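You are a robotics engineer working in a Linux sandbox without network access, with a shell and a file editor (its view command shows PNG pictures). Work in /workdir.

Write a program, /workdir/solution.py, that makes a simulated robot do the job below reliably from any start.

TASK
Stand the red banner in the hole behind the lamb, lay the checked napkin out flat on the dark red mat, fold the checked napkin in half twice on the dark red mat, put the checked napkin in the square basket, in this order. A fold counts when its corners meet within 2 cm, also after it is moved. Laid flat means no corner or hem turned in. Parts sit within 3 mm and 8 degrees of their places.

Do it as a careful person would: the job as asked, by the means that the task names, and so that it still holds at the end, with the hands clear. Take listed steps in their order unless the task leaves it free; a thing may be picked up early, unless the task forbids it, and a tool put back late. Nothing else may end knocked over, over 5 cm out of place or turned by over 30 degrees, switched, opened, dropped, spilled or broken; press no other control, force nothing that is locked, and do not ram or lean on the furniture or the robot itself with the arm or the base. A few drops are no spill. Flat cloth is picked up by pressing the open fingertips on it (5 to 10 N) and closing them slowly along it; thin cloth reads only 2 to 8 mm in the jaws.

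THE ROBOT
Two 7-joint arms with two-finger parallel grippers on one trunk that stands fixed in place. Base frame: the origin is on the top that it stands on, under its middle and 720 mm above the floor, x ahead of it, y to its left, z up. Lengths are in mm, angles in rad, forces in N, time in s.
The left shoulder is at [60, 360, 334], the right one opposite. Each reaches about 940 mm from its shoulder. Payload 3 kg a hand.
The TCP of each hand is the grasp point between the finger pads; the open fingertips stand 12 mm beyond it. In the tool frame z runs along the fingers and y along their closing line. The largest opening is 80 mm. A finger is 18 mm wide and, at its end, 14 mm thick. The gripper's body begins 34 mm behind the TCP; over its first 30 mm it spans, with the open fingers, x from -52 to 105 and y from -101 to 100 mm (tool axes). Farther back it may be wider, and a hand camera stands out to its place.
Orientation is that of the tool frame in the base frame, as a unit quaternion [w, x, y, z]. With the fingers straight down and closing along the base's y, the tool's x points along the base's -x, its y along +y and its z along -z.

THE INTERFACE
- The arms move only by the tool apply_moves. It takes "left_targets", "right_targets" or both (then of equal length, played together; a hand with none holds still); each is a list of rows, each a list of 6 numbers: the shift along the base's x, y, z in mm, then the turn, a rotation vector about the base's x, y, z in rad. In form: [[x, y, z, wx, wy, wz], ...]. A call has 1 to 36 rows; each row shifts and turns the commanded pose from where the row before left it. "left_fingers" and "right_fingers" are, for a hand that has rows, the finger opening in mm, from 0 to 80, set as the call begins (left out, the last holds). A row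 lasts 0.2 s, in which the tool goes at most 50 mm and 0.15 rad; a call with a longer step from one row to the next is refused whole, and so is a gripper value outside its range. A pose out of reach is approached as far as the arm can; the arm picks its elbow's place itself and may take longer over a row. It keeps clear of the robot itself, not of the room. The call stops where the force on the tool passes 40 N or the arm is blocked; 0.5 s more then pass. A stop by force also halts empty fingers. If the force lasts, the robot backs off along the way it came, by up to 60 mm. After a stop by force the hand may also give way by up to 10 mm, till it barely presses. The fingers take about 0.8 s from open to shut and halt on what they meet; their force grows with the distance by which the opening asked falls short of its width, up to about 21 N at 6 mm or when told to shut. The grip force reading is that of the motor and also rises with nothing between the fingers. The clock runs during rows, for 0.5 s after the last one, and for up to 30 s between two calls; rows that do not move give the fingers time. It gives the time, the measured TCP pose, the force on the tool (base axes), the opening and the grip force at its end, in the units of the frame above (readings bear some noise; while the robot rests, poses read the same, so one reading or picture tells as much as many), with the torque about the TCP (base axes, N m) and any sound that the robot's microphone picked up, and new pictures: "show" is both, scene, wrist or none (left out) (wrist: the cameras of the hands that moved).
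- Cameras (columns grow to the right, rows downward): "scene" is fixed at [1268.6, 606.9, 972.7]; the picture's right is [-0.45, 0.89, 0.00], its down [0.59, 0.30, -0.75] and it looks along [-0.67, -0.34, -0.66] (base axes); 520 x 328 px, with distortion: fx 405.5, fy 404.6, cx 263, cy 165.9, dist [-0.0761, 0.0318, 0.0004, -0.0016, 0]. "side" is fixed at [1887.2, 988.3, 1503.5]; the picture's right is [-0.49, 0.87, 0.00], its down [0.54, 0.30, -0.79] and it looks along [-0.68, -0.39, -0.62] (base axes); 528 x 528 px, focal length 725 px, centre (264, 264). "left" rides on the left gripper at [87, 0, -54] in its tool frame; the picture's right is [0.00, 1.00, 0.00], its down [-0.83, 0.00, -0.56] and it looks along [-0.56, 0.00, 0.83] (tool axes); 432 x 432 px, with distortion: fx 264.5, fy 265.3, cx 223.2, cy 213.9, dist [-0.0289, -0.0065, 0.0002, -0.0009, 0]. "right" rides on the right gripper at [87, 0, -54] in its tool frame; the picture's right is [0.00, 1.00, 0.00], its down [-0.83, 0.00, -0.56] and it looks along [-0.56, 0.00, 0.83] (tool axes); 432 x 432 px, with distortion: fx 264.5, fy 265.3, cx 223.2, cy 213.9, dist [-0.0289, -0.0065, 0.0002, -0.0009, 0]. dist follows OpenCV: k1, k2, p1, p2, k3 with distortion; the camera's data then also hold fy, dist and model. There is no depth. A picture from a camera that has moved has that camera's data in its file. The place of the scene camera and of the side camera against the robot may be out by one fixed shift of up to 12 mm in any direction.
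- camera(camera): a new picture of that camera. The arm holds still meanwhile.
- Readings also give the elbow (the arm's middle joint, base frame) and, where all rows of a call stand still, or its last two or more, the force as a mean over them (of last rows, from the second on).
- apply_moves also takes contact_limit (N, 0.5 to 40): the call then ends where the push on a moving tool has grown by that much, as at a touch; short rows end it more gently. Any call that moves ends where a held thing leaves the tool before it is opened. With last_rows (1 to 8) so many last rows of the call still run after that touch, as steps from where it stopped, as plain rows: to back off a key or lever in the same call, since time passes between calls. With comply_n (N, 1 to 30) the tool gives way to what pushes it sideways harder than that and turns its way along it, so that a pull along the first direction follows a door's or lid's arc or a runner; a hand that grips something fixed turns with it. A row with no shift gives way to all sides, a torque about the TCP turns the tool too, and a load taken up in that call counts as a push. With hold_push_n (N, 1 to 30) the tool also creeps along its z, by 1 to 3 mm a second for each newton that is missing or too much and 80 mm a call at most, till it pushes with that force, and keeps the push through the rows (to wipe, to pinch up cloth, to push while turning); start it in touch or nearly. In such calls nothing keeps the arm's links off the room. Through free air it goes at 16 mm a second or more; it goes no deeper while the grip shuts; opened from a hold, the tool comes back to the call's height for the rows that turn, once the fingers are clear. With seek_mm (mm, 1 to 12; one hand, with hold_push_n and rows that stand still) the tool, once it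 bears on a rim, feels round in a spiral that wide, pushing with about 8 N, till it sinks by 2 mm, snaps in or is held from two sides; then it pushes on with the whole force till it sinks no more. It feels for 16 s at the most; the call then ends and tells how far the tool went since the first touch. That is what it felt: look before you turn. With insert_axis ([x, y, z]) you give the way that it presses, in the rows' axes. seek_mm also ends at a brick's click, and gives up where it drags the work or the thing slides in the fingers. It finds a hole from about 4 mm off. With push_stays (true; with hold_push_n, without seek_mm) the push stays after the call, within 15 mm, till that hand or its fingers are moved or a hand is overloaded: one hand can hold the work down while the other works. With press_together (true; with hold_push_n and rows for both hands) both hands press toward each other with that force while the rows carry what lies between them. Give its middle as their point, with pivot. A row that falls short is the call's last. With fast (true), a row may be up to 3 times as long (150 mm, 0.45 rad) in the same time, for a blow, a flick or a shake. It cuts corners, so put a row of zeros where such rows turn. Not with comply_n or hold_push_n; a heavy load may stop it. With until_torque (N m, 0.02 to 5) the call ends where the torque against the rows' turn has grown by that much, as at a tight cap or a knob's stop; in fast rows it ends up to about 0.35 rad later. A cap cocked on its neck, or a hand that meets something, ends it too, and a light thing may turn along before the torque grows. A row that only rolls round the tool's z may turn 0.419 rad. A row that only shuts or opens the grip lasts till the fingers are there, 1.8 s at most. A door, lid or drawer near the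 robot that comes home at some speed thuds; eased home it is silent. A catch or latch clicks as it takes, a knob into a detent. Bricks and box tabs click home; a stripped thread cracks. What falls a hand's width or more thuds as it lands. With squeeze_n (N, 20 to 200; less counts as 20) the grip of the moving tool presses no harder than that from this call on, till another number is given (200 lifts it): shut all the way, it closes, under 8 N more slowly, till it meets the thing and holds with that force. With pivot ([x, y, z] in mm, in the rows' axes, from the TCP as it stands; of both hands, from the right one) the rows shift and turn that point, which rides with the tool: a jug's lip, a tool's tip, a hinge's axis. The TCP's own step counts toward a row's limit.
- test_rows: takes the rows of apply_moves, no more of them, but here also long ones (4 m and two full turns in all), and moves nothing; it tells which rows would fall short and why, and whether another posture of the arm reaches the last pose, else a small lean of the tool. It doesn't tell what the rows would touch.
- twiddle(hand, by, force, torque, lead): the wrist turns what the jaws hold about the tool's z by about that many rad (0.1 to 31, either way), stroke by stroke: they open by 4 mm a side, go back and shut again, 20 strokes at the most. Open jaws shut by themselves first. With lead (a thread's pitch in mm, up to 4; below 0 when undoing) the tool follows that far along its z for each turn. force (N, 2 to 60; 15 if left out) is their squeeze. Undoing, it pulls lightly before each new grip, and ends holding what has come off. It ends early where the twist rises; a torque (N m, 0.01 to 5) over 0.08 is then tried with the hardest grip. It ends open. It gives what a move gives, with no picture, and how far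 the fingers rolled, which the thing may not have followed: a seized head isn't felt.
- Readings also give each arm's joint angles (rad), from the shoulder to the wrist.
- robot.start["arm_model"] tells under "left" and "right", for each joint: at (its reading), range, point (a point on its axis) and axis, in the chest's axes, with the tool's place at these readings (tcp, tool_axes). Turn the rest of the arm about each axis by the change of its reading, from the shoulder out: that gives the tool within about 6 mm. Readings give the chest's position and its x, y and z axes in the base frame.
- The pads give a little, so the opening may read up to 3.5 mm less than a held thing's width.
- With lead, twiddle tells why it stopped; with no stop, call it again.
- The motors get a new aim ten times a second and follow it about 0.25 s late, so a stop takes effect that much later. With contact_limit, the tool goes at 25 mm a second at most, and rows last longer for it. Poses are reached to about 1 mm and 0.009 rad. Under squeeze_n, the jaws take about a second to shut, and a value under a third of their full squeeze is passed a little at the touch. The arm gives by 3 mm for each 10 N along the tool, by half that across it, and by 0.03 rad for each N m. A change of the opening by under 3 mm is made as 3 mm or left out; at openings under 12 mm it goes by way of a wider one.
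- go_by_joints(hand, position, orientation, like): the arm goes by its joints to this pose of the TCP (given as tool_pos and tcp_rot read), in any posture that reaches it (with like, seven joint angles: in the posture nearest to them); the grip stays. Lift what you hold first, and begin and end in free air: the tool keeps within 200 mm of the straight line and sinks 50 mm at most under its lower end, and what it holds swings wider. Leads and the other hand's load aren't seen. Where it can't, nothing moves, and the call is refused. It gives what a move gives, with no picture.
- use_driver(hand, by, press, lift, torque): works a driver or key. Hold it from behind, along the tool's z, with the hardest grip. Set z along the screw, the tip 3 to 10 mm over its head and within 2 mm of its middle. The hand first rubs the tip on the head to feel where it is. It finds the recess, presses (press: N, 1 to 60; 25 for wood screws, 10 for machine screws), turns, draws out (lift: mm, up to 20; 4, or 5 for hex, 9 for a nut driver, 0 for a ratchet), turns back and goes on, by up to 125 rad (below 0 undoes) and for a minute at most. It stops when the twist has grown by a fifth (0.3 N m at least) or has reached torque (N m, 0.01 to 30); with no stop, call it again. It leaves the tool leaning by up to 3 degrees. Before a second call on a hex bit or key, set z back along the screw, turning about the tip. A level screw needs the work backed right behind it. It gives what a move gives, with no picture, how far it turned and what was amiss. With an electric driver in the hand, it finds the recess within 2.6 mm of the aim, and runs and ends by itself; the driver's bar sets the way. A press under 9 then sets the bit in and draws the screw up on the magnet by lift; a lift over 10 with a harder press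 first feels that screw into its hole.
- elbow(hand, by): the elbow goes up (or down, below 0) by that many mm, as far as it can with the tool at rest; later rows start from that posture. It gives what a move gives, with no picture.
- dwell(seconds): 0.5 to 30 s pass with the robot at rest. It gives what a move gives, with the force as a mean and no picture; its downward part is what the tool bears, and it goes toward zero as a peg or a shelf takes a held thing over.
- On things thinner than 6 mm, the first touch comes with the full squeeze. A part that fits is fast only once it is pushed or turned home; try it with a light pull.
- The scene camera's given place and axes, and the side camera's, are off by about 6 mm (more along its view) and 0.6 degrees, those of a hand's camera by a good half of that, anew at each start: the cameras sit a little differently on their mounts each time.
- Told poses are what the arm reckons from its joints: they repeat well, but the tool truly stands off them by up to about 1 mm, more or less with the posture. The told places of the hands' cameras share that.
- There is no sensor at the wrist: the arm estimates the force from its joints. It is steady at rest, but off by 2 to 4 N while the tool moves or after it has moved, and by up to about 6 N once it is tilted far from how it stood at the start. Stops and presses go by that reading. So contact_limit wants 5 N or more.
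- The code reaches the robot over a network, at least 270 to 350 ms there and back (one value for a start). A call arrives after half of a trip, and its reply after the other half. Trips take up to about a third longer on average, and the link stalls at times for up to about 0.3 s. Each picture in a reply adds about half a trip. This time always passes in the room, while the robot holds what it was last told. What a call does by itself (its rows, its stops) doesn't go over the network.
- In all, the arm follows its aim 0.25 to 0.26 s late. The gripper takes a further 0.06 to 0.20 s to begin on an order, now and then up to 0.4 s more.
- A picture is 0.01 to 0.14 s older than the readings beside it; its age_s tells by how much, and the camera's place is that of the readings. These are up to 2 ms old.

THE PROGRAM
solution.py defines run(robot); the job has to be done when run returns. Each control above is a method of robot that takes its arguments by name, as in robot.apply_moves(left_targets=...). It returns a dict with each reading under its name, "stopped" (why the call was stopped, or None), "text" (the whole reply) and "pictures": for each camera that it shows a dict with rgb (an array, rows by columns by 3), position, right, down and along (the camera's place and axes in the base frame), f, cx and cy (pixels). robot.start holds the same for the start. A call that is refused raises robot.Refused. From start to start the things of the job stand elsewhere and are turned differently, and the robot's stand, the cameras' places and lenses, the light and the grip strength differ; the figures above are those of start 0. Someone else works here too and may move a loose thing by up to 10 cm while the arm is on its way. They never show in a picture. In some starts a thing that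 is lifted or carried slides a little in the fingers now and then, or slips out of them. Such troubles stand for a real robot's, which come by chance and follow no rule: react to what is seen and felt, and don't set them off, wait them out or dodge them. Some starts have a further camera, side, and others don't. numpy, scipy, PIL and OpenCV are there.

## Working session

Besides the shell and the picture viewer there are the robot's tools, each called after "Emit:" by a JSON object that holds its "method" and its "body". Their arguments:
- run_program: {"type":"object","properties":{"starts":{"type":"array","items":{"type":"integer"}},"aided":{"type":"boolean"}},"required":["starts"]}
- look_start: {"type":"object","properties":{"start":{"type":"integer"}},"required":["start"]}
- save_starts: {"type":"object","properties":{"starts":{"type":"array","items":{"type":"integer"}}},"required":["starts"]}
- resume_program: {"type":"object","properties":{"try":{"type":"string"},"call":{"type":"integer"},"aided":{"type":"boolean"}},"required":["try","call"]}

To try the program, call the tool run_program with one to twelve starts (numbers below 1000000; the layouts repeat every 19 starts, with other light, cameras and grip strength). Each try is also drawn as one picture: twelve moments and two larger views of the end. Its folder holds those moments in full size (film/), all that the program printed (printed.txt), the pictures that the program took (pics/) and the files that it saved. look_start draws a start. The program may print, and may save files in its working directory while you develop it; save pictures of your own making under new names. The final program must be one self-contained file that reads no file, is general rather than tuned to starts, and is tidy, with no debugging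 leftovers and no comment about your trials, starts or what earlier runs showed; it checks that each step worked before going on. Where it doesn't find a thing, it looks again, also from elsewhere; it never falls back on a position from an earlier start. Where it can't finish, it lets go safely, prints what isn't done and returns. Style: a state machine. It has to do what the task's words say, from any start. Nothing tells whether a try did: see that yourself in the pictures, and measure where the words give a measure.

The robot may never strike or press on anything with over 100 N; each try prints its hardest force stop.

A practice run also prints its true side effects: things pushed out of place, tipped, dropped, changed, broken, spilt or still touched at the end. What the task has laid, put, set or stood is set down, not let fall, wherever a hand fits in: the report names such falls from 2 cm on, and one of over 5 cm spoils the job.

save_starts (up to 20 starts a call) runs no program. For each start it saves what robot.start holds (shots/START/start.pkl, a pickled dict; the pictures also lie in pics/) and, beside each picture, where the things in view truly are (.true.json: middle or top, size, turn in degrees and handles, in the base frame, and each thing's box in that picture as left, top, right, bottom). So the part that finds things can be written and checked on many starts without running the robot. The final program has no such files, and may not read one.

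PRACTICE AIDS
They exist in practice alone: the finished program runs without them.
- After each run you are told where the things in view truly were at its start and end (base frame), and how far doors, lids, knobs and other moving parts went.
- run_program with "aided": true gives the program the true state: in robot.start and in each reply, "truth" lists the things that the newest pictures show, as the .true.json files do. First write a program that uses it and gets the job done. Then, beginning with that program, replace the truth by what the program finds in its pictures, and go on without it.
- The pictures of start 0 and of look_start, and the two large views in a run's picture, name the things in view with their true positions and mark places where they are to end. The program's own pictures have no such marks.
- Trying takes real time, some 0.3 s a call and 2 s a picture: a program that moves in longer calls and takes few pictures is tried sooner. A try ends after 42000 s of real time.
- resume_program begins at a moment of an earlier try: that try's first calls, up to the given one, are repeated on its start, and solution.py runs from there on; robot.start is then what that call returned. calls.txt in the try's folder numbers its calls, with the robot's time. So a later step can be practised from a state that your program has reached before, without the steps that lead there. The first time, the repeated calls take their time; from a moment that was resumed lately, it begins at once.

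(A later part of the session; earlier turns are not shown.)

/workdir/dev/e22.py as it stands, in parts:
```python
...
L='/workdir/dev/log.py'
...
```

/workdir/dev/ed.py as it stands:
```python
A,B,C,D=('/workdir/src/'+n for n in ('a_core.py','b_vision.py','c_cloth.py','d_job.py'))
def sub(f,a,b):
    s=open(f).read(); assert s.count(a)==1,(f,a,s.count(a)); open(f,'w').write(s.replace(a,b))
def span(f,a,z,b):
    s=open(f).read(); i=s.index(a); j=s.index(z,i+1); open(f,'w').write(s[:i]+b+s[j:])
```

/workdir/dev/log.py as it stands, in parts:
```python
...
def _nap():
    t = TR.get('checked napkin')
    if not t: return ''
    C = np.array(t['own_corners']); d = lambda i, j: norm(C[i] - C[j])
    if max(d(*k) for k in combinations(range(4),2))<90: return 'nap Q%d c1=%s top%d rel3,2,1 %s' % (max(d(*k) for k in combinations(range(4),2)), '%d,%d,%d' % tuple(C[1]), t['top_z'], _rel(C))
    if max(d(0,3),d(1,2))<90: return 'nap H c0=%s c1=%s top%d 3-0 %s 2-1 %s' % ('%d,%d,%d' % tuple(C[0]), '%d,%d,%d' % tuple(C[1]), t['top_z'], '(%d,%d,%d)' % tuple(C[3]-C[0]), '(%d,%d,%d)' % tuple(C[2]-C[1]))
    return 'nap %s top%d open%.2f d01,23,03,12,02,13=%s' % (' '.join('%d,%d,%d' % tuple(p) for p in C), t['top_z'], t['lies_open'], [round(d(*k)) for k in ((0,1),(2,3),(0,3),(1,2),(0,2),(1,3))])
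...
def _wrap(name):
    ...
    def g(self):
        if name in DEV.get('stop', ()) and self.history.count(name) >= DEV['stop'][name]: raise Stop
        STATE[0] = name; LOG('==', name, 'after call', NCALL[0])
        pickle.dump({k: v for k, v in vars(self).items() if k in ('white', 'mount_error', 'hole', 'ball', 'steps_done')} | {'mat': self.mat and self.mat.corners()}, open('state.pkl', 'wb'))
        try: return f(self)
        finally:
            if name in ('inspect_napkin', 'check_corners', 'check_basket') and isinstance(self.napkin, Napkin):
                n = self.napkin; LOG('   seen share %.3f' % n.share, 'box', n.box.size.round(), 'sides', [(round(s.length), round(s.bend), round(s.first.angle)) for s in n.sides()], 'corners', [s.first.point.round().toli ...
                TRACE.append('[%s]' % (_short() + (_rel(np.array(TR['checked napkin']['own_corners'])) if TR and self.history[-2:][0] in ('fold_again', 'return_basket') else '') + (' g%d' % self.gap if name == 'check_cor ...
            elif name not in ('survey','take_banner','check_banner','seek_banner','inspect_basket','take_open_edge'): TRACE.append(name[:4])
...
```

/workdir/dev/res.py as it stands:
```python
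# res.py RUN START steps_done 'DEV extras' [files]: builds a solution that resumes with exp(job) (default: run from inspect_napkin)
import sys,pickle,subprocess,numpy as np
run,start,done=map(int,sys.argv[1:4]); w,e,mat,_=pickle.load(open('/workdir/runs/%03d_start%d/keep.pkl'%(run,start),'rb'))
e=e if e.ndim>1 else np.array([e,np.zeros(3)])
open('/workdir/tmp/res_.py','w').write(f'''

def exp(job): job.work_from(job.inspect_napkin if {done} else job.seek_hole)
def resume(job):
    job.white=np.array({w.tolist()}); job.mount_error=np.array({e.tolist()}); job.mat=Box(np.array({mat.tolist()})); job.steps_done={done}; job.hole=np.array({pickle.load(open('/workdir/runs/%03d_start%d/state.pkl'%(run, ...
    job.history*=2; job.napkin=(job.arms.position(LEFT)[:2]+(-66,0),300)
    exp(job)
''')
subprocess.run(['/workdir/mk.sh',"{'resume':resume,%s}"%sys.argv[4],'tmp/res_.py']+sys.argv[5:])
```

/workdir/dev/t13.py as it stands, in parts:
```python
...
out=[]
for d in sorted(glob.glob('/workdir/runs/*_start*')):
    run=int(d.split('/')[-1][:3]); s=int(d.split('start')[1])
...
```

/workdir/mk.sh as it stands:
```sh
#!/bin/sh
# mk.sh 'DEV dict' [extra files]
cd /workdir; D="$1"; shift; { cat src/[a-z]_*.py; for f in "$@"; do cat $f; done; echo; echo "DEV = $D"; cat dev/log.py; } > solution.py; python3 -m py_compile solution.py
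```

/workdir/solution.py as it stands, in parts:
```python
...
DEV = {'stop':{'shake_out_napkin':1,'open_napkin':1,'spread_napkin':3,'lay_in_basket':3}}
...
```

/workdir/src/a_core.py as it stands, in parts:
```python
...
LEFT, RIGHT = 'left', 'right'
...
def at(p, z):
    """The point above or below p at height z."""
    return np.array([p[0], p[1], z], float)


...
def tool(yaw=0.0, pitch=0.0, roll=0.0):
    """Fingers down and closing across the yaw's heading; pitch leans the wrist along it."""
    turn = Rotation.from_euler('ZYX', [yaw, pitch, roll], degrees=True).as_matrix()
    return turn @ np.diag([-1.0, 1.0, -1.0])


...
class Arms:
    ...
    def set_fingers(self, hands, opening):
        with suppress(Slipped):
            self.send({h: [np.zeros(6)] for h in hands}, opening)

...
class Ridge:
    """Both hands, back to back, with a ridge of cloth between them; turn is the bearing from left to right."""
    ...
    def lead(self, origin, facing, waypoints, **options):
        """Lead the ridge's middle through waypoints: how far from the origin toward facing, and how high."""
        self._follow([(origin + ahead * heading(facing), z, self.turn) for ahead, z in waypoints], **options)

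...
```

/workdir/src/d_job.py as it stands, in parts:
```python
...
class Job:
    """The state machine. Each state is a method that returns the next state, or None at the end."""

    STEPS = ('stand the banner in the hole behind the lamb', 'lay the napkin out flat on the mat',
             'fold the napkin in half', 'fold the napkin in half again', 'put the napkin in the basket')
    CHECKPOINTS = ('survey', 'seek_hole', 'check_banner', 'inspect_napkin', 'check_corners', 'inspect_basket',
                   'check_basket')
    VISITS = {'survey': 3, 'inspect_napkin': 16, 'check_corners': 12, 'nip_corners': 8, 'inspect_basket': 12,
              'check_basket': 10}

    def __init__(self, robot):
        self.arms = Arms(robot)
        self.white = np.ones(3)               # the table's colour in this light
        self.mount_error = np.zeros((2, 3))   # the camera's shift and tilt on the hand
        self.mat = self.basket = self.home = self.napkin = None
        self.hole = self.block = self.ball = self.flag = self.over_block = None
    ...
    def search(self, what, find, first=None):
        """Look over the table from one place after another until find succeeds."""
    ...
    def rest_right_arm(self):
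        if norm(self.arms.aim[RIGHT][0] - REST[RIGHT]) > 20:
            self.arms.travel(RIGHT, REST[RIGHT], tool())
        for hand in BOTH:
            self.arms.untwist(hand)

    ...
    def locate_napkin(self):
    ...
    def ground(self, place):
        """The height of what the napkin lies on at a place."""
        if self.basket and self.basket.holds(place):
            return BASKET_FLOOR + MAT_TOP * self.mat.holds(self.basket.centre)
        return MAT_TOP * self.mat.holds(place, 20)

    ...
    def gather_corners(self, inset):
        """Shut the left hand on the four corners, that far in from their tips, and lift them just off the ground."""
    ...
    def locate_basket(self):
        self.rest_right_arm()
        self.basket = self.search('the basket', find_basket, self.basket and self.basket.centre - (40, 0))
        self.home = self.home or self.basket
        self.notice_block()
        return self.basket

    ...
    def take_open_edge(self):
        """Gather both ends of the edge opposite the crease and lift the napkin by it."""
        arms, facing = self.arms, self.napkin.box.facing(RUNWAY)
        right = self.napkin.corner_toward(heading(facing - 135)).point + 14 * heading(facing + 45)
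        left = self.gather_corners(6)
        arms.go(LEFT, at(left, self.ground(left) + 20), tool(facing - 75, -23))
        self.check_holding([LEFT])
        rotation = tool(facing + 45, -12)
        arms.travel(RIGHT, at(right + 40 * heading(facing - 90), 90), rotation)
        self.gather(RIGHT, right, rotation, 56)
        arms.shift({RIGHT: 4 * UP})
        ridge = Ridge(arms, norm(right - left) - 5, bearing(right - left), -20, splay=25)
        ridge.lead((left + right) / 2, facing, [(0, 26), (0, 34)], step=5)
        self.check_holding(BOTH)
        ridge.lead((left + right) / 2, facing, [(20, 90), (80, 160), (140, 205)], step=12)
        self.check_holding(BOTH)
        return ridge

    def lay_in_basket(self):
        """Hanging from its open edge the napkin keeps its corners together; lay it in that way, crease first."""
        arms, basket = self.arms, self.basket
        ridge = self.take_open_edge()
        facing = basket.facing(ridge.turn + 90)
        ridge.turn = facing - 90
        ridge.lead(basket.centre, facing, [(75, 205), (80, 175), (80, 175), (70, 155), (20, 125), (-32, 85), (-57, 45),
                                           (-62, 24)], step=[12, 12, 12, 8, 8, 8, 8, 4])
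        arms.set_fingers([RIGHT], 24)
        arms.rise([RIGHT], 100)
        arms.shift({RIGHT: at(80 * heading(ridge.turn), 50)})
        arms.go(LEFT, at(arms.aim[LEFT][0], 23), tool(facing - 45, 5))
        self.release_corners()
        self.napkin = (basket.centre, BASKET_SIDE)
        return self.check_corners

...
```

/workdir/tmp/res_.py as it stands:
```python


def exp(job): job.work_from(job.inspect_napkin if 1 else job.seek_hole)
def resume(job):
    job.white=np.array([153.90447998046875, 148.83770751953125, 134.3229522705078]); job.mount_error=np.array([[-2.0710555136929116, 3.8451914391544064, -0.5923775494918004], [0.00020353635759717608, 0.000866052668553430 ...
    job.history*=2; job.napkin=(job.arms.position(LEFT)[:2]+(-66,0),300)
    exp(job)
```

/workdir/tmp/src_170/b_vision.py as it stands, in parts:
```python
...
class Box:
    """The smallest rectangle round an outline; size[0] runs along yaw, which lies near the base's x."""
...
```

```bash
cd /workdir/dev; cat > e43.py <<'E'
from ed import *
span(D,'''        ridge.lead(basket.centre, facing, [(75, 205)''','''        arms.set_fingers([RIGHT], 24)''','''        floor = self.ground(basket.centre)
        descent = (75, 205), (80, 175), (80, 175), (70, 155), (20, 125), (-32, 85), (-57, 45), (-62, floor + 18)
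        ridge.lead(basket.centre, facing, descent, step=[12, 12, 12, 8, 8, 8, 8, 3])
''')
sub(D,'at(arms.aim[LEFT][0], 23), tool(facing - 45, 5))','at(arms.aim[LEFT][0], floor + 16), tool(facing - 45, 5))')
sub(D,''''check_corners', 'inspect_basket',
                   'check_basket')''',"'check_corners', 'check_basket')")
sub(D,'gather_corners(6)','gather_corners(7)')
sub(D,"'check_corners': 12","'check_corners': 16")
E
PYTHONPATH=. python3 e43.py; cd ..; awk 'length>120{print FILENAME":"FNR}' src/*.py; ./mk.sh "{'stop':{'shake_out_napkin':1,'open_napkin':1,'spread_napkin':3,'lay_in_basket':3}}"
```

```text
(no output)
```

Emit:
{"method": "run_program", "body": {"starts": [305,306,307,308,309,311,312,313,314,329], "aided": true}}

```text
start 305: the program ran to its end; ended at 444 s after 137 calls; force stops 0; side effects: none; picture: runs/174_start305/film.png
truly, at the start (base frame, mm): plaster lamb middle [292.0, 217.0, 40.0], turned 162.0 degrees; easter banner middle [437.0, 200.0, 73.0], turned -83.0 degrees; checked napkin middle [599.0, 322.0, 11.0], its own corners [[504.0, 440.0, 1.0], [507.0, 224.0, 1.0], [690.0, 192.0, 1.0], [683.0, 427.0, 1.0]], 48% lying open; dark red mat top [414.0, -150.0, 4.0], turned -90.0 degrees; square basket top [361.0, 413.0, 5.0], turned -90.0 degrees; square basket middle [361.0, 413.0, 15.0], turned -90.0 degrees; white egg middle [546.0, 742.0, 71.0], turned 0.0 degrees; banner block middle [433.0, 227.0, 12.0], turned -83.0 degrees; dye bowl middle [290.0, 750.0, 80.0], turned 0.0 degrees; white egg middle [494.0, 794.0, 71.0], turned 0.0 degrees; dark red mat middle [414.0, -150.0, 2.0], turned -90.0 degrees; boiled egg tray middle [520.0, 820.0, 50.0], turned 90.0 degrees
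truly, at the end (base frame, mm): plaster lamb middle [292.0, 216.0, 40.0], turned 162.0 degrees; easter banner middle [358.0, 189.0, 71.0], turned -31.0 degrees; checked napkin middle [355.0, 408.0, 12.0], its own corners [[283.0, 354.0, 9.0], [292.0, 337.0, 15.0], [293.0, 339.0, 8.0], [293.0, 345.0, 8.0]], 25% lying open; dark red mat top [414.0, -150.0, 4.0], turned -90.0 degrees; square basket top [362.0, 412.0, 5.0], turned -90.0 degrees; small t-shirt middle [369.0, -584.0, 52.0], its own corners (two of the hem, then the upper outer ends) [[479.0, -559.0, 55.0], [476.0, -634.0, 49.0], [397.0, -651.0, 51.0], [400.0, -521.0, 52.0]], the middle of its top edge [480.0, -582.0, 51.0], 29% lying open; folded t-shirt middle [376.0, -582.0, 31.0], turned -89.0 degrees; banner block middle [434.0, 227.0, 12.0], turned -84.0 degrees; folded t-shirt middle [387.0, -589.0, 10.0], turned -91.0 degrees; square basket middle [362.0, 412.0, 15.0], turned -90.0 degrees
The job is done.
seek plan [0.48] fetc [0.74] spre [1.00] fold [0.52/5,10] fold [0.28/28(-8,-14,0)(-17,-20,1)(-11,-25,3)] nip_ [0.27/10 g10] brin lay_ Ur [0.25/20 g14] [0.25/20] retu [0.25/20(-9,-10,-1)(-15,-10,-1)(-17,-9,6)] t=444 real 608

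start 306: the program ran to its end; ended at 437 s after 138 calls; force stops 0; side effects: none; picture: runs/174_start306/film.png
truly, at the start (base frame, mm): plaster lamb middle [277.0, 204.0, 40.0], turned -178.0 degrees; easter banner middle [411.0, 214.0, 73.0], turned -78.0 degrees; checked napkin middle [599.0, 322.0, 11.0], its own corners [[504.0, 440.0, 1.0], [507.0, 224.0, 1.0], [690.0, 192.0, 1.0], [683.0, 427.0, 1.0]], 48% lying open; dark red mat top [414.0, -145.0, 4.0], turned -89.0 degrees; square basket top [361.0, 413.0, 5.0], turned -90.0 degrees; square basket middle [361.0, 413.0, 15.0], turned -90.0 degrees; dark red mat middle [414.0, -145.0, 2.0], turned -89.0 degrees; banner block middle [406.0, 241.0, 12.0], turned -78.0 degrees; white egg middle [546.0, 742.0, 71.0], turned 0.0 degrees; dye bowl middle [290.0, 750.0, 80.0], turned 0.0 degrees; white egg middle [494.0, 794.0, 71.0], turned 0.0 degrees
truly, at the end (base frame, mm): plaster lamb middle [278.0, 205.0, 40.0], turned -177.0 degrees; easter banner middle [346.0, 193.0, 71.0], turned -27.0 degrees; checked napkin middle [365.0, 406.0, 15.0], its own corners [[292.0, 350.0, 10.0], [292.0, 353.0, 22.0], [319.0, 337.0, 17.0], [295.0, 346.0, 6.0]], 24% lying open; dark red mat top [414.0, -145.0, 4.0], turned -89.0 degrees; square basket top [360.0, 411.0, 5.0], turned -90.0 degrees; small t-shirt middle [369.0, -584.0, 52.0], its own corners (two of the hem, then the upper outer ends) [[479.0, -559.0, 55.0], [476.0, -634.0, 49.0], [397.0, -651.0, 51.0], [400.0, -521.0, 52.0]], the middle of its top edge [480.0, -582.0, 51.0], 29% lying open; folded t-shirt middle [376.0, -582.0, 31.0], turned -89.0 degrees; banner block middle [407.0, 240.0, 12.0], turned -79.0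 degrees; folded t-shirt middle [387.0, -589.0, 10.0], turned -91.0 degrees; square basket middle [360.0, 411.0, 15.0], turned -90.0 degrees
The job is done.
seek plan [0.48] fetc [0.75] spre [1.00] fold [0.52/10,11] fold Ur [0.28/15(-4,-1,0)(-9,-11,4)(4,-6,11)] nip_ [0.27/15 g9] brin lay_ [0.25/28 g10] [0.25/28] retu [0.24/32(-4,-3,-4)(-13,-27,7)(3,0,12)] t=437 real 619

start 307: the program ran to its end; ended at 475 s after 146 calls; force stops 0; side effects: none; picture: runs/174_start307/film.png
truly, at the start (base frame, mm): plaster lamb middle [225.0, 224.0, 40.0], turned 161.0 degrees; easter banner middle [430.0, 217.0, 73.0], turned -98.0 degrees; checked napkin middle [599.0, 322.0, 11.0], its own corners [[504.0, 440.0, 1.0], [507.0, 224.0, 1.0], [690.0, 192.0, 1.0], [683.0, 427.0, 1.0]], 48% lying open; dark red mat top [419.0, -157.0, 4.0], turned -89.0 degrees; square basket top [361.0, 413.0, 5.0], turned -90.0 degrees; square basket middle [361.0, 413.0, 15.0], turned -90.0 degrees; dark red mat middle [419.0, -157.0, 2.0], turned -89.0 degrees; banner block middle [433.0, 244.0, 12.0], turned -98.0 degrees; white egg middle [546.0, 742.0, 71.0], turned 0.0 degrees; dye bowl middle [290.0, 750.0, 80.0], turned 0.0 degrees
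truly, at the end (base frame, mm): plaster lamb middle [225.0, 225.0, 40.0], turned 162.0 degrees; easter banner middle [291.0, 196.0, 71.0], turned -34.0 degrees; checked napkin middle [355.0, 401.0, 16.0], its own corners [[282.0, 342.0, 13.0], [296.0, 331.0, 6.0], [293.0, 341.0, 7.0], [293.0, 343.0, 6.0]], 24% lying open; dark red mat top [419.0, -157.0, 4.0], turned -89.0 degrees; square basket top [358.0, 412.0, 5.0], turned -90.0 degrees; small t-shirt middle [369.0, -584.0, 52.0], its own corners (two of the hem, then the upper outer ends) [[479.0, -559.0, 55.0], [476.0, -634.0, 49.0], [397.0, -651.0, 51.0], [400.0, -521.0, 52.0]], the middle of its top edge [480.0, -582.0, 51.0], 29% lying open; folded t-shirt middle [376.0, -582.0, 31.0], turned -89.0 degrees; banner block middle [432.0, 244.0, 12.0], turned -97.0 degrees; square basket middle [358.0, 412.0, 15.0], turned -90.0 degrees
The job is done.
seek plan [0.48] fetc [0.74] spre [0.98] smoo [1.00] fold [0.52/5,10] fold Ur [0.28/27(-7,-14,0)(-15,-22,2)(-9,-21,2)] nip_ [0.26/11 g9] brin lay_ [0.24/19 g7] [0.24/19] retu [0.24/19(1,-11,-7)(-1,-11,-6)(-11,-14,-7)] t=474 real 608

start 308: the program ran to its end; ended at 455 s after 137 calls; force stops 0; side effects: none; picture: runs/174_start308/film.png
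truly, at the start (base frame, mm): plaster lamb middle [275.0, 246.0, 40.0], turned 169.0 degrees; easter banner middle [432.0, 209.0, 73.0], turned -103.0 degrees; checked napkin middle [599.0, 322.0, 11.0], its own corners [[504.0, 440.0, 1.0], [507.0, 224.0, 1.0], [690.0, 192.0, 1.0], [683.0, 427.0, 1.0]], 48% lying open; dark red mat top [438.0, -153.0, 4.0], turned -91.0 degrees; square basket top [361.0, 413.0, 5.0], turned -90.0 degrees; square basket middle [361.0, 413.0, 15.0], turned -90.0 degrees; white egg middle [546.0, 742.0, 71.0], turned 0.0 degrees; banner block middle [438.0, 236.0, 12.0], turned -103.0 degrees; dark red mat middle [438.0, -153.0, 2.0], turned -91.0 degrees; white egg middle [494.0, 794.0, 71.0], turned 0.0 degrees; dye bowl middle [290.0, 750.0, 80.0], turned 0.0 degrees
truly, at the end (base frame, mm): plaster lamb middle [275.0, 246.0, 40.0], turned 169.0 degrees; easter banner middle [344.0, 227.0, 71.0], turned -25.0 degrees; checked napkin middle [358.0, 398.0, 19.0], its own corners [[289.0, 347.0, 6.0], [296.0, 334.0, 6.0], [297.0, 342.0, 7.0], [299.0, 343.0, 6.0]], 21% lying open; dark red mat top [438.0, -153.0, 4.0], turned -91.0 degrees; square basket top [362.0, 410.0, 5.0], turned -90.0 degrees; small t-shirt middle [369.0, -584.0, 52.0], its own corners (two of the hem, then the upper outer ends) [[479.0, -559.0, 55.0], [476.0, -634.0, 49.0], [397.0, -651.0, 51.0], [400.0, -521.0, 52.0]], the middle of its top edge [480.0, -582.0, 51.0], 29% lying open; folded t-shirt middle [376.0, -582.0, 31.0], turned -89.0 degrees; banner block middle [438.0, 235.0, 12.0], turned -102.0 degrees; folded t-shirt middle [387.0, -589.0, 10.0], turned -91.0 degrees; square basket middle [362.0, 410.0, 15.0], turned -90.0 degrees; dark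 red mat middle [438.0, -153.0, 2.0], turned -91.0 degrees
The job is done.
seek plan [0.48] fetc [0.73] spre [1.00] fold [0.52/8,10] fold [0.26/28(-9,-19,0)(-12,-22,3)(-8,-25,10)] nip_ [0.26/13 g12] brin lay_ Ur [0.21/13 g12] [0.21/13] retu [0.21/15(-4,-10,0)(-5,-8,1)(-13,-7,0)] t=455 real 641

start 309: the program ran to its end; ended at 459 s after 137 calls; force stops 0; side effects: none; picture: runs/174_start309/film.png
truly, at the start (base frame, mm): plaster lamb middle [269.0, 225.0, 40.0], turned 163.0 degrees; easter banner middle [439.0, 226.0, 73.0], turned -88.0 degrees; checked napkin middle [599.0, 322.0, 11.0], its own corners [[504.0, 440.0, 1.0], [507.0, 224.0, 1.0], [690.0, 192.0, 1.0], [683.0, 427.0, 1.0]], 48% lying open; dark red mat top [398.0, -149.0, 4.0], turned -90.0 degrees; square basket top [361.0, 413.0, 5.0], turned -90.0 degrees; square basket middle [361.0, 413.0, 15.0], turned -90.0 degrees; dark red mat middle [398.0, -149.0, 2.0], turned -90.0 degrees; banner block middle [438.0, 254.0, 12.0], turned -88.0 degrees; white egg middle [546.0, 742.0, 71.0], turned 0.0 degrees; white egg middle [494.0, 794.0, 71.0], turned 0.0 degrees; dye bowl middle [290.0, 750.0, 80.0], turned 0.0 degrees; boiled egg tray middle [520.0, 820.0, 50.0], turned 90.0 degrees
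truly, at the end (base frame, mm): plaster lamb middle [268.0, 225.0, 40.0], turned 163.0 degrees; easter banner middle [334.0, 198.0, 71.0], turned -33.0 degrees; checked napkin middle [359.0, 410.0, 11.0], its own corners [[294.0, 340.0, 6.0], [295.0, 337.0, 12.0], [295.0, 343.0, 17.0], [293.0, 342.0, 8.0]], 25% lying open; dark red mat top [398.0, -149.0, 4.0], turned -90.0 degrees; square basket top [361.0, 413.0, 5.0], turned -90.0 degrees; small t-shirt middle [369.0, -584.0, 52.0], its own corners (two of the hem, then the upper outer ends) [[479.0, -559.0, 55.0], [476.0, -634.0, 49.0], [397.0, -651.0, 51.0], [400.0, -521.0, 52.0]], the middle of its top edge [480.0, -582.0, 51.0], 29% lying open; banner block middle [437.0, 253.0, 12.0], turned -87.0 degrees; folded t-shirt middle [376.0, -582.0, 31.0], turned -89.0 degrees; folded t-shirt middle [387.0, -589.0, 10.0], turned -91.0 degrees; square basket middle [361.0, 413.0, 15.0], turned -90.0 degrees
The job is done.
seek plan [0.48] fetc [0.70] spre [0.99] fold [0.52/2,9] fold Ur [0.28/22(-6,-11,0)(-8,-20,1)(-6,-17,2)] nip_ [0.27/8 g4] brin lay_ [0.26/12 g6] [0.26/12] retu [0.25/11(2,1,2)(3,-1,11)(-3,-1,6)] t=459 real 633

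start 311: the program ran to its end; ended at 444 s after 138 calls; force stops 0; side effects: none; picture: runs/174_start311/film.png
truly, at the start (base frame, mm): plaster lamb middle [273.0, 198.0, 40.0], turned 173.0 degrees; easter banner middle [403.0, 216.0, 73.0], turned -95.0 degrees; checked napkin middle [599.0, 322.0, 11.0], its own corners [[504.0, 440.0, 1.0], [507.0, 224.0, 1.0], [690.0, 192.0, 1.0], [683.0, 427.0, 1.0]], 48% lying open; dark red mat top [402.0, -154.0, 4.0], turned -90.0 degrees; square basket top [361.0, 413.0, 5.0], turned -90.0 degrees; square basket middle [361.0, 413.0, 15.0], turned -90.0 degrees; white egg middle [546.0, 742.0, 71.0], turned 0.0 degrees; banner block middle [405.0, 243.0, 12.0], turned -95.0 degrees; dark red mat middle [402.0, -154.0, 2.0], turned -90.0 degrees; white egg middle [494.0, 794.0, 71.0], turned 0.0 degrees; boiled egg tray middle [520.0, 820.0, 50.0], turned 90.0 degrees
truly, at the end (base frame, mm): plaster lamb middle [273.0, 198.0, 40.0], turned 173.0 degrees; easter banner middle [339.0, 175.0, 71.0], turned -38.0 degrees; checked napkin middle [356.0, 401.0, 16.0], its own corners [[287.0, 344.0, 10.0], [292.0, 334.0, 6.0], [290.0, 337.0, 6.0], [300.0, 345.0, 6.0]], 23% lying open; dark red mat top [402.0, -154.0, 4.0], turned -90.0 degrees; square basket top [362.0, 412.0, 5.0], turned -89.0 degrees; small t-shirt middle [369.0, -584.0, 52.0], its own corners (two of the hem, then the upper outer ends) [[479.0, -559.0, 55.0], [476.0, -634.0, 49.0], [397.0, -651.0, 51.0], [400.0, -521.0, 52.0]], the middle of its top edge [480.0, -582.0, 51.0], 29% lying open; folded t-shirt middle [376.0, -582.0, 31.0], turned -89.0 degrees; banner block middle [405.0, 243.0, 12.0], turned -95.0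 degrees; folded t-shirt middle [387.0, -589.0, 10.0], turned -91.0 degrees; square basket middle [362.0, 412.0, 15.0], turned -89.0 degrees
The job is done.
seek plan [0.48] fetc [0.76] spre [0.99] fold [0.53/6,9] fold Ur [0.27/21(-7,-20,0)(-13,-13,0)(-9,-12,1)] nip_ [0.25/12 g5] brin lay_ [0.23/13 g4] [0.23/13] retu [0.23/14(1,-13,-4)(-7,-3,-4)(-10,-5,-4)] t=444 real 613

start 312: the program ran to its end; ended at 438 s after 137 calls; force stops 0; side effects: none; picture: runs/174_start312/film.png
truly, at the start (base frame, mm): plaster lamb middle [288.0, 199.0, 40.0], turned 172.0 degrees; easter banner middle [464.0, 207.0, 73.0], turned -57.0 degrees; checked napkin middle [599.0, 322.0, 11.0], its own corners [[504.0, 440.0, 1.0], [507.0, 224.0, 1.0], [690.0, 192.0, 1.0], [683.0, 427.0, 1.0]], 48% lying open; dark red mat top [413.0, -155.0, 4.0], turned -89.0 degrees; square basket top [361.0, 413.0, 5.0], turned -90.0 degrees; square basket middle [361.0, 413.0, 15.0], turned -90.0 degrees; banner block middle [449.0, 230.0, 12.0], turned -57.0 degrees; white egg middle [546.0, 742.0, 71.0], turned 0.0 degrees; white egg middle [494.0, 794.0, 71.0], turned 0.0 degrees; dark red mat middle [413.0, -155.0, 2.0], turned -89.0 degrees; dye bowl middle [290.0, 750.0, 80.0], turned 0.0 degrees
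truly, at the end (base frame, mm): plaster lamb middle [288.0, 199.0, 40.0], turned 172.0 degrees; easter banner middle [356.0, 179.0, 71.0], turned -32.0 degrees; checked napkin middle [360.0, 410.0, 13.0], its own corners [[290.0, 352.0, 10.0], [287.0, 347.0, 15.0], [289.0, 341.0, 16.0], [308.0, 345.0, 6.0]], 26% lying open; dark red mat top [413.0, -155.0, 4.0], turned -89.0 degrees; square basket top [360.0, 412.0, 5.0], turned -90.0 degrees; small t-shirt middle [369.0, -584.0, 52.0], its own corners (two of the hem, then the upper outer ends) [[479.0, -559.0, 55.0], [476.0, -634.0, 49.0], [397.0, -651.0, 51.0], [400.0, -521.0, 52.0]], the middle of its top edge [480.0, -582.0, 51.0], 29% lying open; folded t-shirt middle [376.0, -582.0, 31.0], turned -89.0 degrees; banner block middle [449.0, 229.0, 12.0], turned -57.0 degrees; folded t-shirt middle [387.0, -589.0, 10.0], turned -91.0 degrees; square basket middle [360.0, 412.0, 15.0], turned -90.0 degrees
The job is done.
seek plan [0.48] fetc [0.80] spre [1.00] fold [0.52/3,8] fold [0.27/16(-4,-16,0)(-10,-7,2)(-5,-9,3)] nip_ [0.26/9 g9] brin lay_ Ur [0.26/24 g12] [0.26/24] retu [0.26/23(-7,-18,-4)(-11,1,6)(-5,3,5)] t=438 real 586

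start 313: the program ran to its end; ended at 473 s after 144 calls; force stops 0; side effects: none; picture: runs/174_start313/film.png
truly, at the start (base frame, mm): plaster lamb middle [278.0, 445.0, 40.0], turned 171.0 degrees; easter banner middle [438.0, 410.0, 73.0], turned -93.0 degrees; checked napkin middle [599.0, 522.0, 11.0], its own corners [[504.0, 640.0, 1.0], [507.0, 424.0, 1.0], [690.0, 392.0, 1.0], [683.0, 627.0, 1.0]], 48% lying open; dark red mat top [394.0, 48.0, 4.0], turned -92.0 degrees; square basket top [361.0, 613.0, 5.0], turned -90.0 degrees; banner block middle [439.0, 437.0, 12.0], turned -93.0 degrees; square basket middle [361.0, 613.0, 15.0], turned -90.0 degrees; dark red mat middle [394.0, 48.0, 2.0], turned -92.0 degrees
truly, at the end (base frame, mm): plaster lamb middle [278.0, 445.0, 40.0], turned 171.0 degrees; easter banner middle [348.0, 446.0, 71.0], turned 17.0 degrees; checked napkin middle [352.0, 605.0, 16.0], its own corners [[288.0, 542.0, 10.0], [294.0, 534.0, 6.0], [293.0, 540.0, 7.0], [299.0, 543.0, 6.0]], 22% lying open; dark red mat top [394.0, 48.0, 4.0], turned -92.0 degrees; square basket top [360.0, 613.0, 5.0], turned -90.0 degrees; small t-shirt middle [369.0, -384.0, 52.0], its own corners (two of the hem, then the upper outer ends) [[479.0, -360.0, 55.0], [476.0, -435.0, 49.0], [397.0, -451.0, 51.0], [400.0, -322.0, 52.0]], the middle of its top edge [480.0, -382.0, 49.0], 29% lying open; folded t-shirt middle [376.0, -382.0, 31.0], turned -89.0 degrees; folded t-shirt middle [387.0, -389.0, 10.0], turned -91.0 degrees; banner block middle [440.0, 437.0, 12.0], turned -93.0 degrees; dark red mat middle [394.0, 48.0, 2.0], turned -92.0 degrees
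The job is done.
seek plan [0.48] fetc [0.75] spre [1.00] fold [0.52/3,9] fold Ul [0.27/25(-4,-16,0)(-13,-18,2)(-8,-23,4)] nip_ [0.26/12 g9] Ul brin lay_ Ur [0.23/12 g4] [0.23/12] retu [0.22/12(1,-11,-4)(-2,-5,-3)(-8,-6,-4)] t=473 real 736

start 314: the program ran to its end; ended at 476 s after 148 calls; force stops 0; side effects: none; picture: runs/174_start314/film.png
truly, at the start (base frame, mm): plaster lamb middle [241.0, 214.0, 40.0], turned 162.0 degrees; easter banner middle [447.0, 212.0, 73.0], turned -98.0 degrees; checked napkin middle [599.0, 322.0, 11.0], its own corners [[504.0, 440.0, 1.0], [507.0, 224.0, 1.0], [690.0, 192.0, 1.0], [683.0, 427.0, 1.0]], 48% lying open; dark red mat top [405.0, -152.0, 4.0], turned -91.0 degrees; square basket top [361.0, 413.0, 5.0], turned -90.0 degrees; square basket middle [361.0, 413.0, 15.0], turned -90.0 degrees; dye bowl middle [290.0, 750.0, 80.0], turned 0.0 degrees; white egg middle [546.0, 742.0, 71.0], turned 0.0 degrees; dark red mat middle [405.0, -152.0, 2.0], turned -91.0 degrees; banner block middle [451.0, 239.0, 12.0], turned -98.0 degrees; white egg middle [494.0, 794.0, 71.0], turned 0.0 degrees; boiled egg tray middle [520.0, 820.0, 50.0], turned 90.0 degrees
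truly, at the end (base frame, mm): plaster lamb middle [241.0, 214.0, 40.0], turned 161.0 degrees; easter banner middle [307.0, 185.0, 71.0], turned -34.0 degrees; checked napkin middle [361.0, 403.0, 13.0], its own corners [[285.0, 344.0, 13.0], [292.0, 341.0, 11.0], [296.0, 341.0, 10.0], [289.0, 340.0, 8.0]], 25% lying open; dark red mat top [405.0, -152.0, 4.0], turned -91.0 degrees; square basket top [362.0, 411.0, 5.0], turned -90.0 degrees; small t-shirt middle [369.0, -584.0, 52.0], its own corners (two of the hem, then the upper outer ends) [[479.0, -559.0, 55.0], [476.0, -634.0, 49.0], [397.0, -651.0, 51.0], [400.0, -521.0, 52.0]], the middle of its top edge [480.0, -582.0, 51.0], 29% lying open; banner block middle [451.0, 238.0, 12.0], turned -98.0 degrees; folded t-shirt middle [376.0, -582.0, 31.0], turned -89.0 degrees; folded t-shirt middle [387.0, -589.0, 10.0], turned -91.0 degrees; square basket middle [362.0, 411.0, 15.0], turned -90.0 degrees
The job is done.
seek plan [0.48] fetc [0.74] spre Ul [0.98] smoo [1.00] fold [0.53/4,9] fold [0.28/25(-4,-13,0)(-10,-23,2)(-6,-23,3)] nip_ [0.27/12 g9] brin lay_ Ur [0.25/11 g5] [0.25/11] retu [0.25/12(-4,-4,-5)(-3,-11,-3)(-3,-7,-2)] t=476 real 646

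start 329: the program ran to its end; ended at 469 s after 142 calls; force stops 0; side effects: none; picture: runs/174_start329/film.png
truly, at the start (base frame, mm): plaster lamb middle [268.0, 437.0, 40.0], turned 177.0 degrees; easter banner middle [476.0, 413.0, 73.0], turned -57.0 degrees; checked napkin middle [599.0, 522.0, 11.0], its own corners [[504.0, 640.0, 1.0], [507.0, 424.0, 1.0], [690.0, 392.0, 1.0], [683.0, 627.0, 1.0]], 48% lying open; dark red mat top [394.0, 46.0, 4.0], turned -91.0 degrees; square basket top [361.0, 613.0, 5.0], turned -90.0 degrees; banner block middle [462.0, 436.0, 12.0], turned -57.0 degrees; square basket middle [361.0, 613.0, 15.0], turned -90.0 degrees; dark red mat middle [394.0, 46.0, 2.0], turned -91.0 degrees
truly, at the end (base frame, mm): plaster lamb middle [269.0, 437.0, 40.0], turned 177.0 degrees; easter banner middle [339.0, 442.0, 71.0], turned 17.0 degrees; checked napkin middle [357.0, 604.0, 15.0], its own corners [[288.0, 544.0, 9.0], [296.0, 536.0, 6.0], [297.0, 542.0, 6.0], [300.0, 545.0, 6.0]], 23% lying open; dark red mat top [394.0, 46.0, 4.0], turned -91.0 degrees; square basket top [363.0, 612.0, 5.0], turned -90.0 degrees; small t-shirt middle [369.0, -384.0, 52.0], its own corners (two of the hem, then the upper outer ends) [[479.0, -360.0, 55.0], [476.0, -435.0, 49.0], [397.0, -451.0, 51.0], [400.0, -322.0, 52.0]], the middle of its top edge [480.0, -382.0, 49.0], 29% lying open; folded t-shirt middle [376.0, -382.0, 31.0], turned -89.0 degrees; folded t-shirt middle [387.0, -389.0, 10.0], turned -91.0 degrees; banner block middle [462.0, 436.0, 12.0], turned -57.0 degrees; dark red mat middle [394.0, 46.0, 2.0], turned -91.0 degrees
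The job is done.
seek plan [0.48] fetc [0.75] spre [1.00] fold [0.53/4,10] fold Ul [0.27/19(-4,-18,0)(-8,-13,0)(-3,-14,2)] nip_ [0.25/13 g8] Ul brin lay_ Ur [0.23/13 g5] [0.23/13] retu [0.23/12(1,-12,-3)(-2,-9,-3)(-8,-8,-3)] t=469 real 685
```

```bash
cd /workdir; grep -H "== lay_in_basket" -B6 runs/174_start{305,306,307,312}/log.txt | grep "inspect_basket" | cut -c1-150; cat > dev/x62.py <<'E'

def exp(job):
    job.block = np.array([430., 240.]); job.basket = Box(np.array([[500,-80.],[720,-80],[720,140],[500,140]])); job.home = job.basket
    job.locate_basket(); job.locate_napkin()
    job.lay_in_basket(); job.rest_right_arm(); job.locate_napkin(); print(_nap())
_lead = Ridge.lead
def lead(self, origin, facing, waypoints, step):
    if not DEV.get('pics'): return _lead(self, origin, facing, waypoints, step=step)
    for w, s in zip(waypoints, np.broadcast_to(step, len(waypoints))): _lead(self, origin, facing, [w], step=s)
Ridge.lead = lead
E
python3 dev/res.py 174 306 4 "'pics':['take_open_edge']" dev/x62.py; for s in 305 306 307 308 309 311 312 313 314 329; do echo -n "$s "; sed -n '/== take_open_edge/,/== check_c/p' runs/174_start$s/log.txt | grep -E " 20[3-6]\.[0-9]\].*\|" | cut -c1-160; done
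```

```text
runs/174_start305/log.txt-== inspect_basket after call 96
runs/174_start306/log.txt-== inspect_basket after call 98
runs/174_start307/log.txt-== inspect_basket after call 106
runs/174_start312/log.txt-== inspect_basket after call 96
305   #111 t358 l [462.1, -27.5, 204.4] F[-2, -1, 0] w2.7 j-0.5 | r [547.9, -127.7, 205.3] F[0, 1, -1] w1.9 j-0.4 
306   #113 t354 l [460.2, -31.0, 204.2] F[1, 0, -1] w1.9 j-0.7 | r [553.1, -121.3, 205.2] F[1, 0, 1] w1.9 j0.3 
307   #121 t392 l [464.2, -28.2, 205.0] F[-2, 2, -2] w3.0 j-0.7 | r [552.7, -119.6, 205.8] F[0, -1, -1] w2.2 j0.4 
308   #111 t369 l [466.7, -29.5, 204.4] F[-1, 0, -4] w2.7 j-0.7 | r [563.4, -118.6, 205.8] F[0, -1, 0] w1.9 j-0.4 
309   #112 t373 l [461.4, -28.1, 205.0] F[0, -2, 0] w2.3 j-0.6 | r [542.4, -128.3, 205.4] F[1, 0, -1] w2.2 j0.3 
311   #113 t360 l [466.6, -31.8, 204.5] F[0, 1, -2] w2.6 j-0.5 | r [551.5, -129.3, 205.5] F[-1, 0, 0] w1.9 j0.3 
312   #111 t353 l [459.6, -34.5, 204.7] F[0, -2, -2] w1.9 j-0.6 | r [547.3, -124.9, 204.6] F[-2, -2, 1] w1.9 j-0.4 
313   #118 t384 l [461.8, 3.5, 204.5] F[-1, 0, -1] w2.6 j-0.6 | r [557.7, -87.5, 204.7] F[-1, 1, 1] w1.6 j-0.3 
314   #122 t390 l [457.9, -28.0, 204.3] F[0, -3, 1] w2.4 j-0.7 | r [555.9, -121.0, 205.7] F[0, 0, -1] w2.1 j-0.3 
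329   #116 t379 l [460.7, 4.0, 205.3] F[-2, -1, 0] w3.8 j-0.5 | r [552.2, -84.1, 205.5] F[-1, 0, -2] w1.8 j-0.2 
```

```bash
cd /workdir; cat > dev/tk.py <<'E'
# tk.py FIRST: grips of take_open_edge against the outcome
import glob,re,sys,numpy as np
rows=[]
for d in sorted(glob.glob('/workdir/runs/*_start*')):
    n=int(d.split('/')[-1][:3])
    if n<int(sys.argv[1]): continue
    try: L=open(d+'/log.txt').read()
    except: continue
    i=L.rfind('== take_open_edge')
    if i<0: continue
    pat=r'nap Q(\d+) c1=(\S+) top(\d+) rel3,2,1 (\S+)'
    m=re.search(r'#\d+ t\d+ l (\[[^\]]*, 1\d\.\d\]) F\S+ \S+ \S+ w(\d\.\d)',L[i:])
    if not m: continue
    b=re.findall(pat,L[:i+m.start()]); j=re.search(r'w2[78]\.\d j\S+ \n(?!.*\|)',L[L.rfind('|'):]); a=re.findall(pat,L[i+L[i:].find('== check_c' if '== check_c' in L[i:] else '== inspect'):]) if n!=171 else re.findall(pat,L[i+m.end():])
    if not b or not a: continue
    b=b[-1]; a=a[0]; M=np.array([[1,1,0],[-1,1,0],[0,0,2**.5]])/2**.5
    R=np.array([(0,0,0)]+list(eval(b[3].replace(')(','),('))))@M; C=R-R[3]+eval(b[1]); p=np.array(eval(m[1]))
    w=re.search(r' 20\d\.\d\] F\S+ \S+ \S+ w(\S+) \S+ \| r .*? w(\S+)',L[i:])
    rows.append((int(a[0]),'%s Qmat%s ahead0321 %s z %s w%s>%s/%s -> Q%s top%s %s'%(d.split('/')[-1].replace('_start',':'),b[0],(p[0]-C[:,0]).round().astype(int),C[:,2].round().astype(int),m[2],w and w[1],w and w[2],a[0],a[2],a[3])))
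for r in sorted(rows): print(r[1])
E
python3 dev/tk.py 167
```

```text
167:273 Qmat16 ahead0321 [7 9 2 2] z [13  8  5  9] w2.7>2.7/2.7 -> Q7 top41 (-1,-2,-1)(-1,-6,-3)(-4,-2,0)
167:276 Qmat8 ahead0321 [0 2 1 1] z [12  8  7 10] w2.2>2.2/2.7 -> Q7 top36 (-4,-1,-3)(-3,0,-1)(-7,1,-3)
167:274 Qmat8 ahead0321 [2 5 5 8] z [5 5 6 8] w2.3>2.3/2.3 -> Q9 top32 (0,1,1)(-1,4,2)(-7,6,2)
170:279 Qmat12 ahead0321 [13  6  6  9] z [ 5  6  8 11] w2.7>2.7/2.1 -> Q10 top44 (-1,-8,-6)(-3,-8,-4)(-6,-6,-6)
171:289 Qmat8 ahead0321 [8 8 3 6] z [7 7 5 5] w2.4>2.4/1.7 -> Q10 top37 (8,6,3)(8,3,2)(1,5,5)
173:296 Qmat10 ahead0321 [8 4 6 7] z [5 6 7 9] w2.6>2.6/1.9 -> Q10 top33 (-3,-8,-5)(-6,-6,-5)(-10,-1,-1)
171:291 Qmat16 ahead0321 [10 11  7  9] z [12  7  6 22] w2.4>2.4/2.2 -> Q11 top36 (1,-1,1)(-1,-2,4)(1,8,2)
173:304 Qmat8 ahead0321 [8 7 2 5] z [10  9  7  8] w2.7>2.3/1.6 -> Q11 top31 (-4,-7,0)(-5,-9,4)(-7,-7,3)
174:309 Qmat8 ahead0321 [8 6 4 8] z [ 5 10 12 13] w2.3>2.3/2.2 -> Q11 top34 (2,1,2)(4,-1,11)(-2,-1,5)
174:313 Qmat11 ahead0321 [9 4 7 6] z [12  5  6  8] w2.6>2.6/1.6 -> Q11 top41 (2,-11,-5)(-1,-5,-4)(-5,-5,-5)
174:314 Qmat12 ahead0321 [7 9 0 2] z [13 11 14 15] w2.4>2.4/2.1 -> Q11 top37 (-4,-4,-5)(-2,-11,-3)(-3,-7,-1)
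167:275 Qmat21 ahead0321 [ 3  1 -2  5] z [ 5  6  5 10] w2.0>2.0/1.7 -> Q12 top37 (-7,-1,-6)(-7,-6,-7)(-11,1,-6)
171:288 Qmat9 ahead0321 [12  6 12 12] z [11  6  6 11] w3.0>3.0/2.1 -> Q12 top46 (-4,-10,-6)(-8,-1,-6)(-11,-1,-4)
171:290 Qmat11 ahead0321 [4 3 7 6] z [10  8  9 19] w2.4>2.2/2.2 -> Q12 top38 (2,-6,-3)(-8,-5,4)(-2,-4,6)
171:293 Qmat16 ahead0321 [7 2 7 7] z [15  7 12 23] w2.7>2.7/1.5 -> Q12 top38 (-1,-7,-4)(-8,-5,0)(-11,-1,0)
173:301 Qmat10 ahead0321 [8 4 7 7] z [14  8  7 17] w2.9>2.6/1.7 -> Q12 top35 (-4,-10,-6)(-10,-6,-5)(-11,-6,1)
174:308 Qmat13 ahead0321 [10  5  5  3] z [5 5 6 7] w2.7>2.7/1.9 -> Q12 top48 (-3,-10,0)(-4,-6,1)(-11,-6,0)
170:277 Qmat11 ahead0321 [13 11  9 10] z [10  8 10 10] w2.9>2.9/2.2 -> Q13 top37 (-1,-10,-5)(-4,-10,-2)(-8,-10,-3)
170:284 Qmat10 ahead0321 [ 7  6 11 11] z [13  6  8 13] w2.4>2.4/2.1 -> Q13 top37 (1,-8,-5)(-7,-1,-4)(-11,-4,-5)
170:286 Qmat8 ahead0321 [10  9 11 10] z [13  8  6 13] w2.9>2.9/2.3 -> Q13 top38 (-3,-8,-4)(-8,-4,-2)(-13,-3,1)
171:287 Qmat17 ahead0321 [6 8 4 7] z [ 5  6  5 20] w2.3>2.1/1.7 -> Q13 top34 (-1,-6,0)(-6,-7,2)(-7,1,9)
173:299 Qmat13 ahead0321 [7 2 7 6] z [14  7  9 19] w2.4>2.4/2.4 -> Q13 top42 (-1,-8,-5)(-9,-2,-7)(-6,3,1)
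174:311 Qmat11 ahead0321 [ 5 -2  8  9] z [10  6  5  7] w2.7>2.6/1.9 -> Q13 top43 (2,-12,-4)(-6,-2,-4)(-9,-5,-4)
174:329 Qmat13 ahead0321 [11  3  7  9] z [13  6  7  7] w3.8>3.8/1.8 -> Q13 top42 (1,-13,-3)(-1,-10,-3)(-7,-8,-3)
167:270 Qmat23 ahead0321 [11 10  6  5] z [ 5  6  6 10] w2.6>2.6/1.7 -> Q14 top42 (-5,-5,-1)(-6,-8,-1)(-11,-8,-1)
170:278 Qmat15 ahead0321 [13 12  6 11] z [12  7 19 22] w2.6>2.6/1.9 -> Q14 top45 (-4,-10,-3)(-7,-13,1)(-2,-2,1)
167:269 Qmat15 ahead0321 [ 1  3 -1  3] z [ 9  7 16 19] w2.0>2.0/2.0 -> Q15 top33 (-1,0,-8)(-7,-1,6)(-2,5,1)
171:292 Qmat12 ahead0321 [8 7 2 5] z [9 6 6 9] w2.6>2.6/1.8 -> Q15 top48 (-6,-2,0)(-8,-9,0)(-13,-8,0)
173:297 Qmat17 ahead0321 [6 7 7 5] z [ 9  5 16 22] w2.3>2.3/2.1 -> Q15 top32 (-4,-3,-7)(-7,-1,2)(1,5,6)
167:271 Qmat10 ahead0321 [0 0 0 3] z [13  7  7 10] w2.2>2.0/1.8 -> Q16 top35 (-1,-4,-8)(-2,-5,-8)(-14,-6,-7)
170:280 Qmat17 ahead0321 [13 13 12  9] z [ 8  6 17 23] w3.4>3.4/2.2 -> Q16 top37 (-6,-4,-4)(-8,-3,-3)(-9,5,10)
173:310 Qmat11 ahead0321 [3 0 7 8] z [12  7  7 13] w2.5>2.5/2.1 -> Q16 top40 (1,-8,-2)(-6,-4,-2)(-9,-5,11)
170:281 Qmat14 ahead0321 [10  0  8 10] z [14  5  5 12] w3.5>3.3/1.8 -> Q17 top42 (3,-10,-3)(-6,-3,-1)(-13,-3,1)
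170:285 Qmat11 ahead0321 [12 13 11 12] z [11  8 12 17] w3.6>3.6/1.4 -> Q17 top38 (-2,-4,-3)(-5,-5,-2)(-15,-8,-4)
173:303 Qmat15 ahead0321 [6 9 5 4] z [13 15 17 28] w2.1>2.0/1.6 -> Q17 top34 (-6,-7,-5)(-9,-9,6)(-3,3,9)
171:295 Qmat16 ahead0321 [6 4 6 4] z [ 5  6  7 11] w2.6>2.6/1.9 -> Q18 top40 (-13,-10,1)(-16,-8,2)(-16,-8,3)
173:302 Qmat18 ahead0321 [7 7 2 6] z [14  7  5  9] w2.6>2.5/2.0 -> Q18 top40 (-11,-10,-1)(-11,-14,-1)(-13,-7,1)
174:305 Qmat10 ahead0321 [7 7 8 4] z [13  7  8 11] w2.7>2.7/1.9 -> Q19 top36 (-8,-10,-1)(-15,-11,-2)(-17,-8,6)
174:307 Qmat11 ahead0321 [11  7  6  9] z [13  7  7  9] w3.0>3.0/2.2 -> Q19 top40 (1,-11,-7)(-1,-12,-5)(-12,-13,-7)
173:300 Qmat13 ahead0321 [3 1 7 8] z [13  7  9 19] w2.3>2.3/2.0 -> Q21 top40 (-1,-13,-3)(-8,1,-3)(-8,7,-3)
170:283 Qmat11 ahead0321 [ 8 10  8  4] z [12  8  8 18] w2.6>2.5/1.8 -> Q22 top37 (-4,-4,-6)(-8,-4,-5)(-8,-4,16)
171:294 Qmat12 ahead0321 [10 10 12 13] z [13  6  8 17] w3.1>3.1/1.7 -> Q23 top43 (-1,-9,0)(-21,-10,0)(-19,-2,9)
174:312 Qmat9 ahead0321 [5 1 9 7] z [ 5  6 10  8] w2.2>1.9/1.9 -> Q23 top41 (-6,-19,-5)(-11,-1,5)(-4,3,4)
173:298 Qmat14 ahead0321 [11  6 10  8] z [13  6 16 20] w2.6>2.3/2.1 -> Q24 top40 (-12,-13,0)(-16,-11,10)(-14,-11,16)
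174:306 Qmat15 ahead0321 [ 6  9 -1  5] z [11 13 21 20] w1.9>1.9/1.9 -> Q28 top37 (-1,-3,-5)(-9,-23,9)(4,1,11)
170:282 Qmat23 ahead0321 [13 10 10  7] z [11  8  8 31] w2.8>2.8/2.5 -> Q34 top41 (-7,-6,2)(-8,-6,2)(-25,-23,0)
167:272 Qmat69 ahead0321 [ 11   9   6 -52] z [10  8 12 30] w2.7>2.6/2.0 -> Q70 top34 (-3,-4,-2)(-3,-6,1)(49,-48,14)
```

Emit:
{"method": "resume_program", "body": {"try": "174_start306", "call": 98, "aided": true}}

```text
start 306: the program ran to its end; ended at 406 s after 36 calls; force stops 0; side effects: napkin basket was pushed out of place; picture: runs/175_start306/film.png
truly, at the start (base frame, mm): plaster lamb middle [277.0, 204.0, 40.0], turned -178.0 degrees; easter banner middle [411.0, 214.0, 73.0], turned -78.0 degrees; checked napkin middle [599.0, 322.0, 11.0], its own corners [[504.0, 440.0, 1.0], [507.0, 224.0, 1.0], [690.0, 192.0, 1.0], [683.0, 427.0, 1.0]], 48% lying open; dark red mat top [414.0, -145.0, 4.0], turned -89.0 degrees; square basket top [361.0, 413.0, 5.0], turned -90.0 degrees; square basket middle [361.0, 413.0, 15.0], turned -90.0 degrees; dark red mat middle [414.0, -145.0, 2.0], turned -89.0 degrees; banner block middle [406.0, 241.0, 12.0], turned -78.0 degrees; white egg middle [546.0, 742.0, 71.0], turned 0.0 degrees; dye bowl middle [290.0, 750.0, 80.0], turned 0.0 degrees; white egg middle [494.0, 794.0, 71.0], turned 0.0 degrees
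truly, at the end (base frame, mm): plaster lamb middle [278.0, 205.0, 40.0], turned -177.0 degrees; easter banner middle [346.0, 193.0, 71.0], turned -27.0 degrees; checked napkin middle [598.0, 35.0, 20.0], its own corners [[510.0, 30.0, 15.0], [511.0, 26.0, 31.0], [519.0, 4.0, 24.0], [513.0, 26.0, 10.0]], 23% lying open; dark red mat top [414.0, -145.0, 4.0], turned -89.0 degrees; square basket top [605.0, 29.0, 9.0], turned -134.0 degrees; square basket middle [605.0, 29.0, 19.0], turned -134.0 degrees; small t-shirt middle [369.0, -584.0, 52.0], its own corners (two of the hem, then the upper outer ends) [[479.0, -559.0, 55.0], [476.0, -634.0, 49.0], [397.0, -651.0, 51.0], [400.0, -521.0, 52.0]], the middle of its top edge [480.0, -582.0, 51.0], 29% lying open; folded t-shirt middle [376.0, -582.0, 31.0], turned -89.0 degrees; folded t-shirt middle [387.0, -589.0, 10.0], turned -91.0 degrees; dark red mat middle [414.0, -145.0, 2.0], turned -89.0 degrees; banner block middle [407.0, 240.0, 12.0], turned -79.0 degrees
nap Q28 c1=511,26,31 top45 rel3,2,1 (-1,-5,-5)(-12,-25,9)(-2,-4,16)
lay_ t=406 real 234
```

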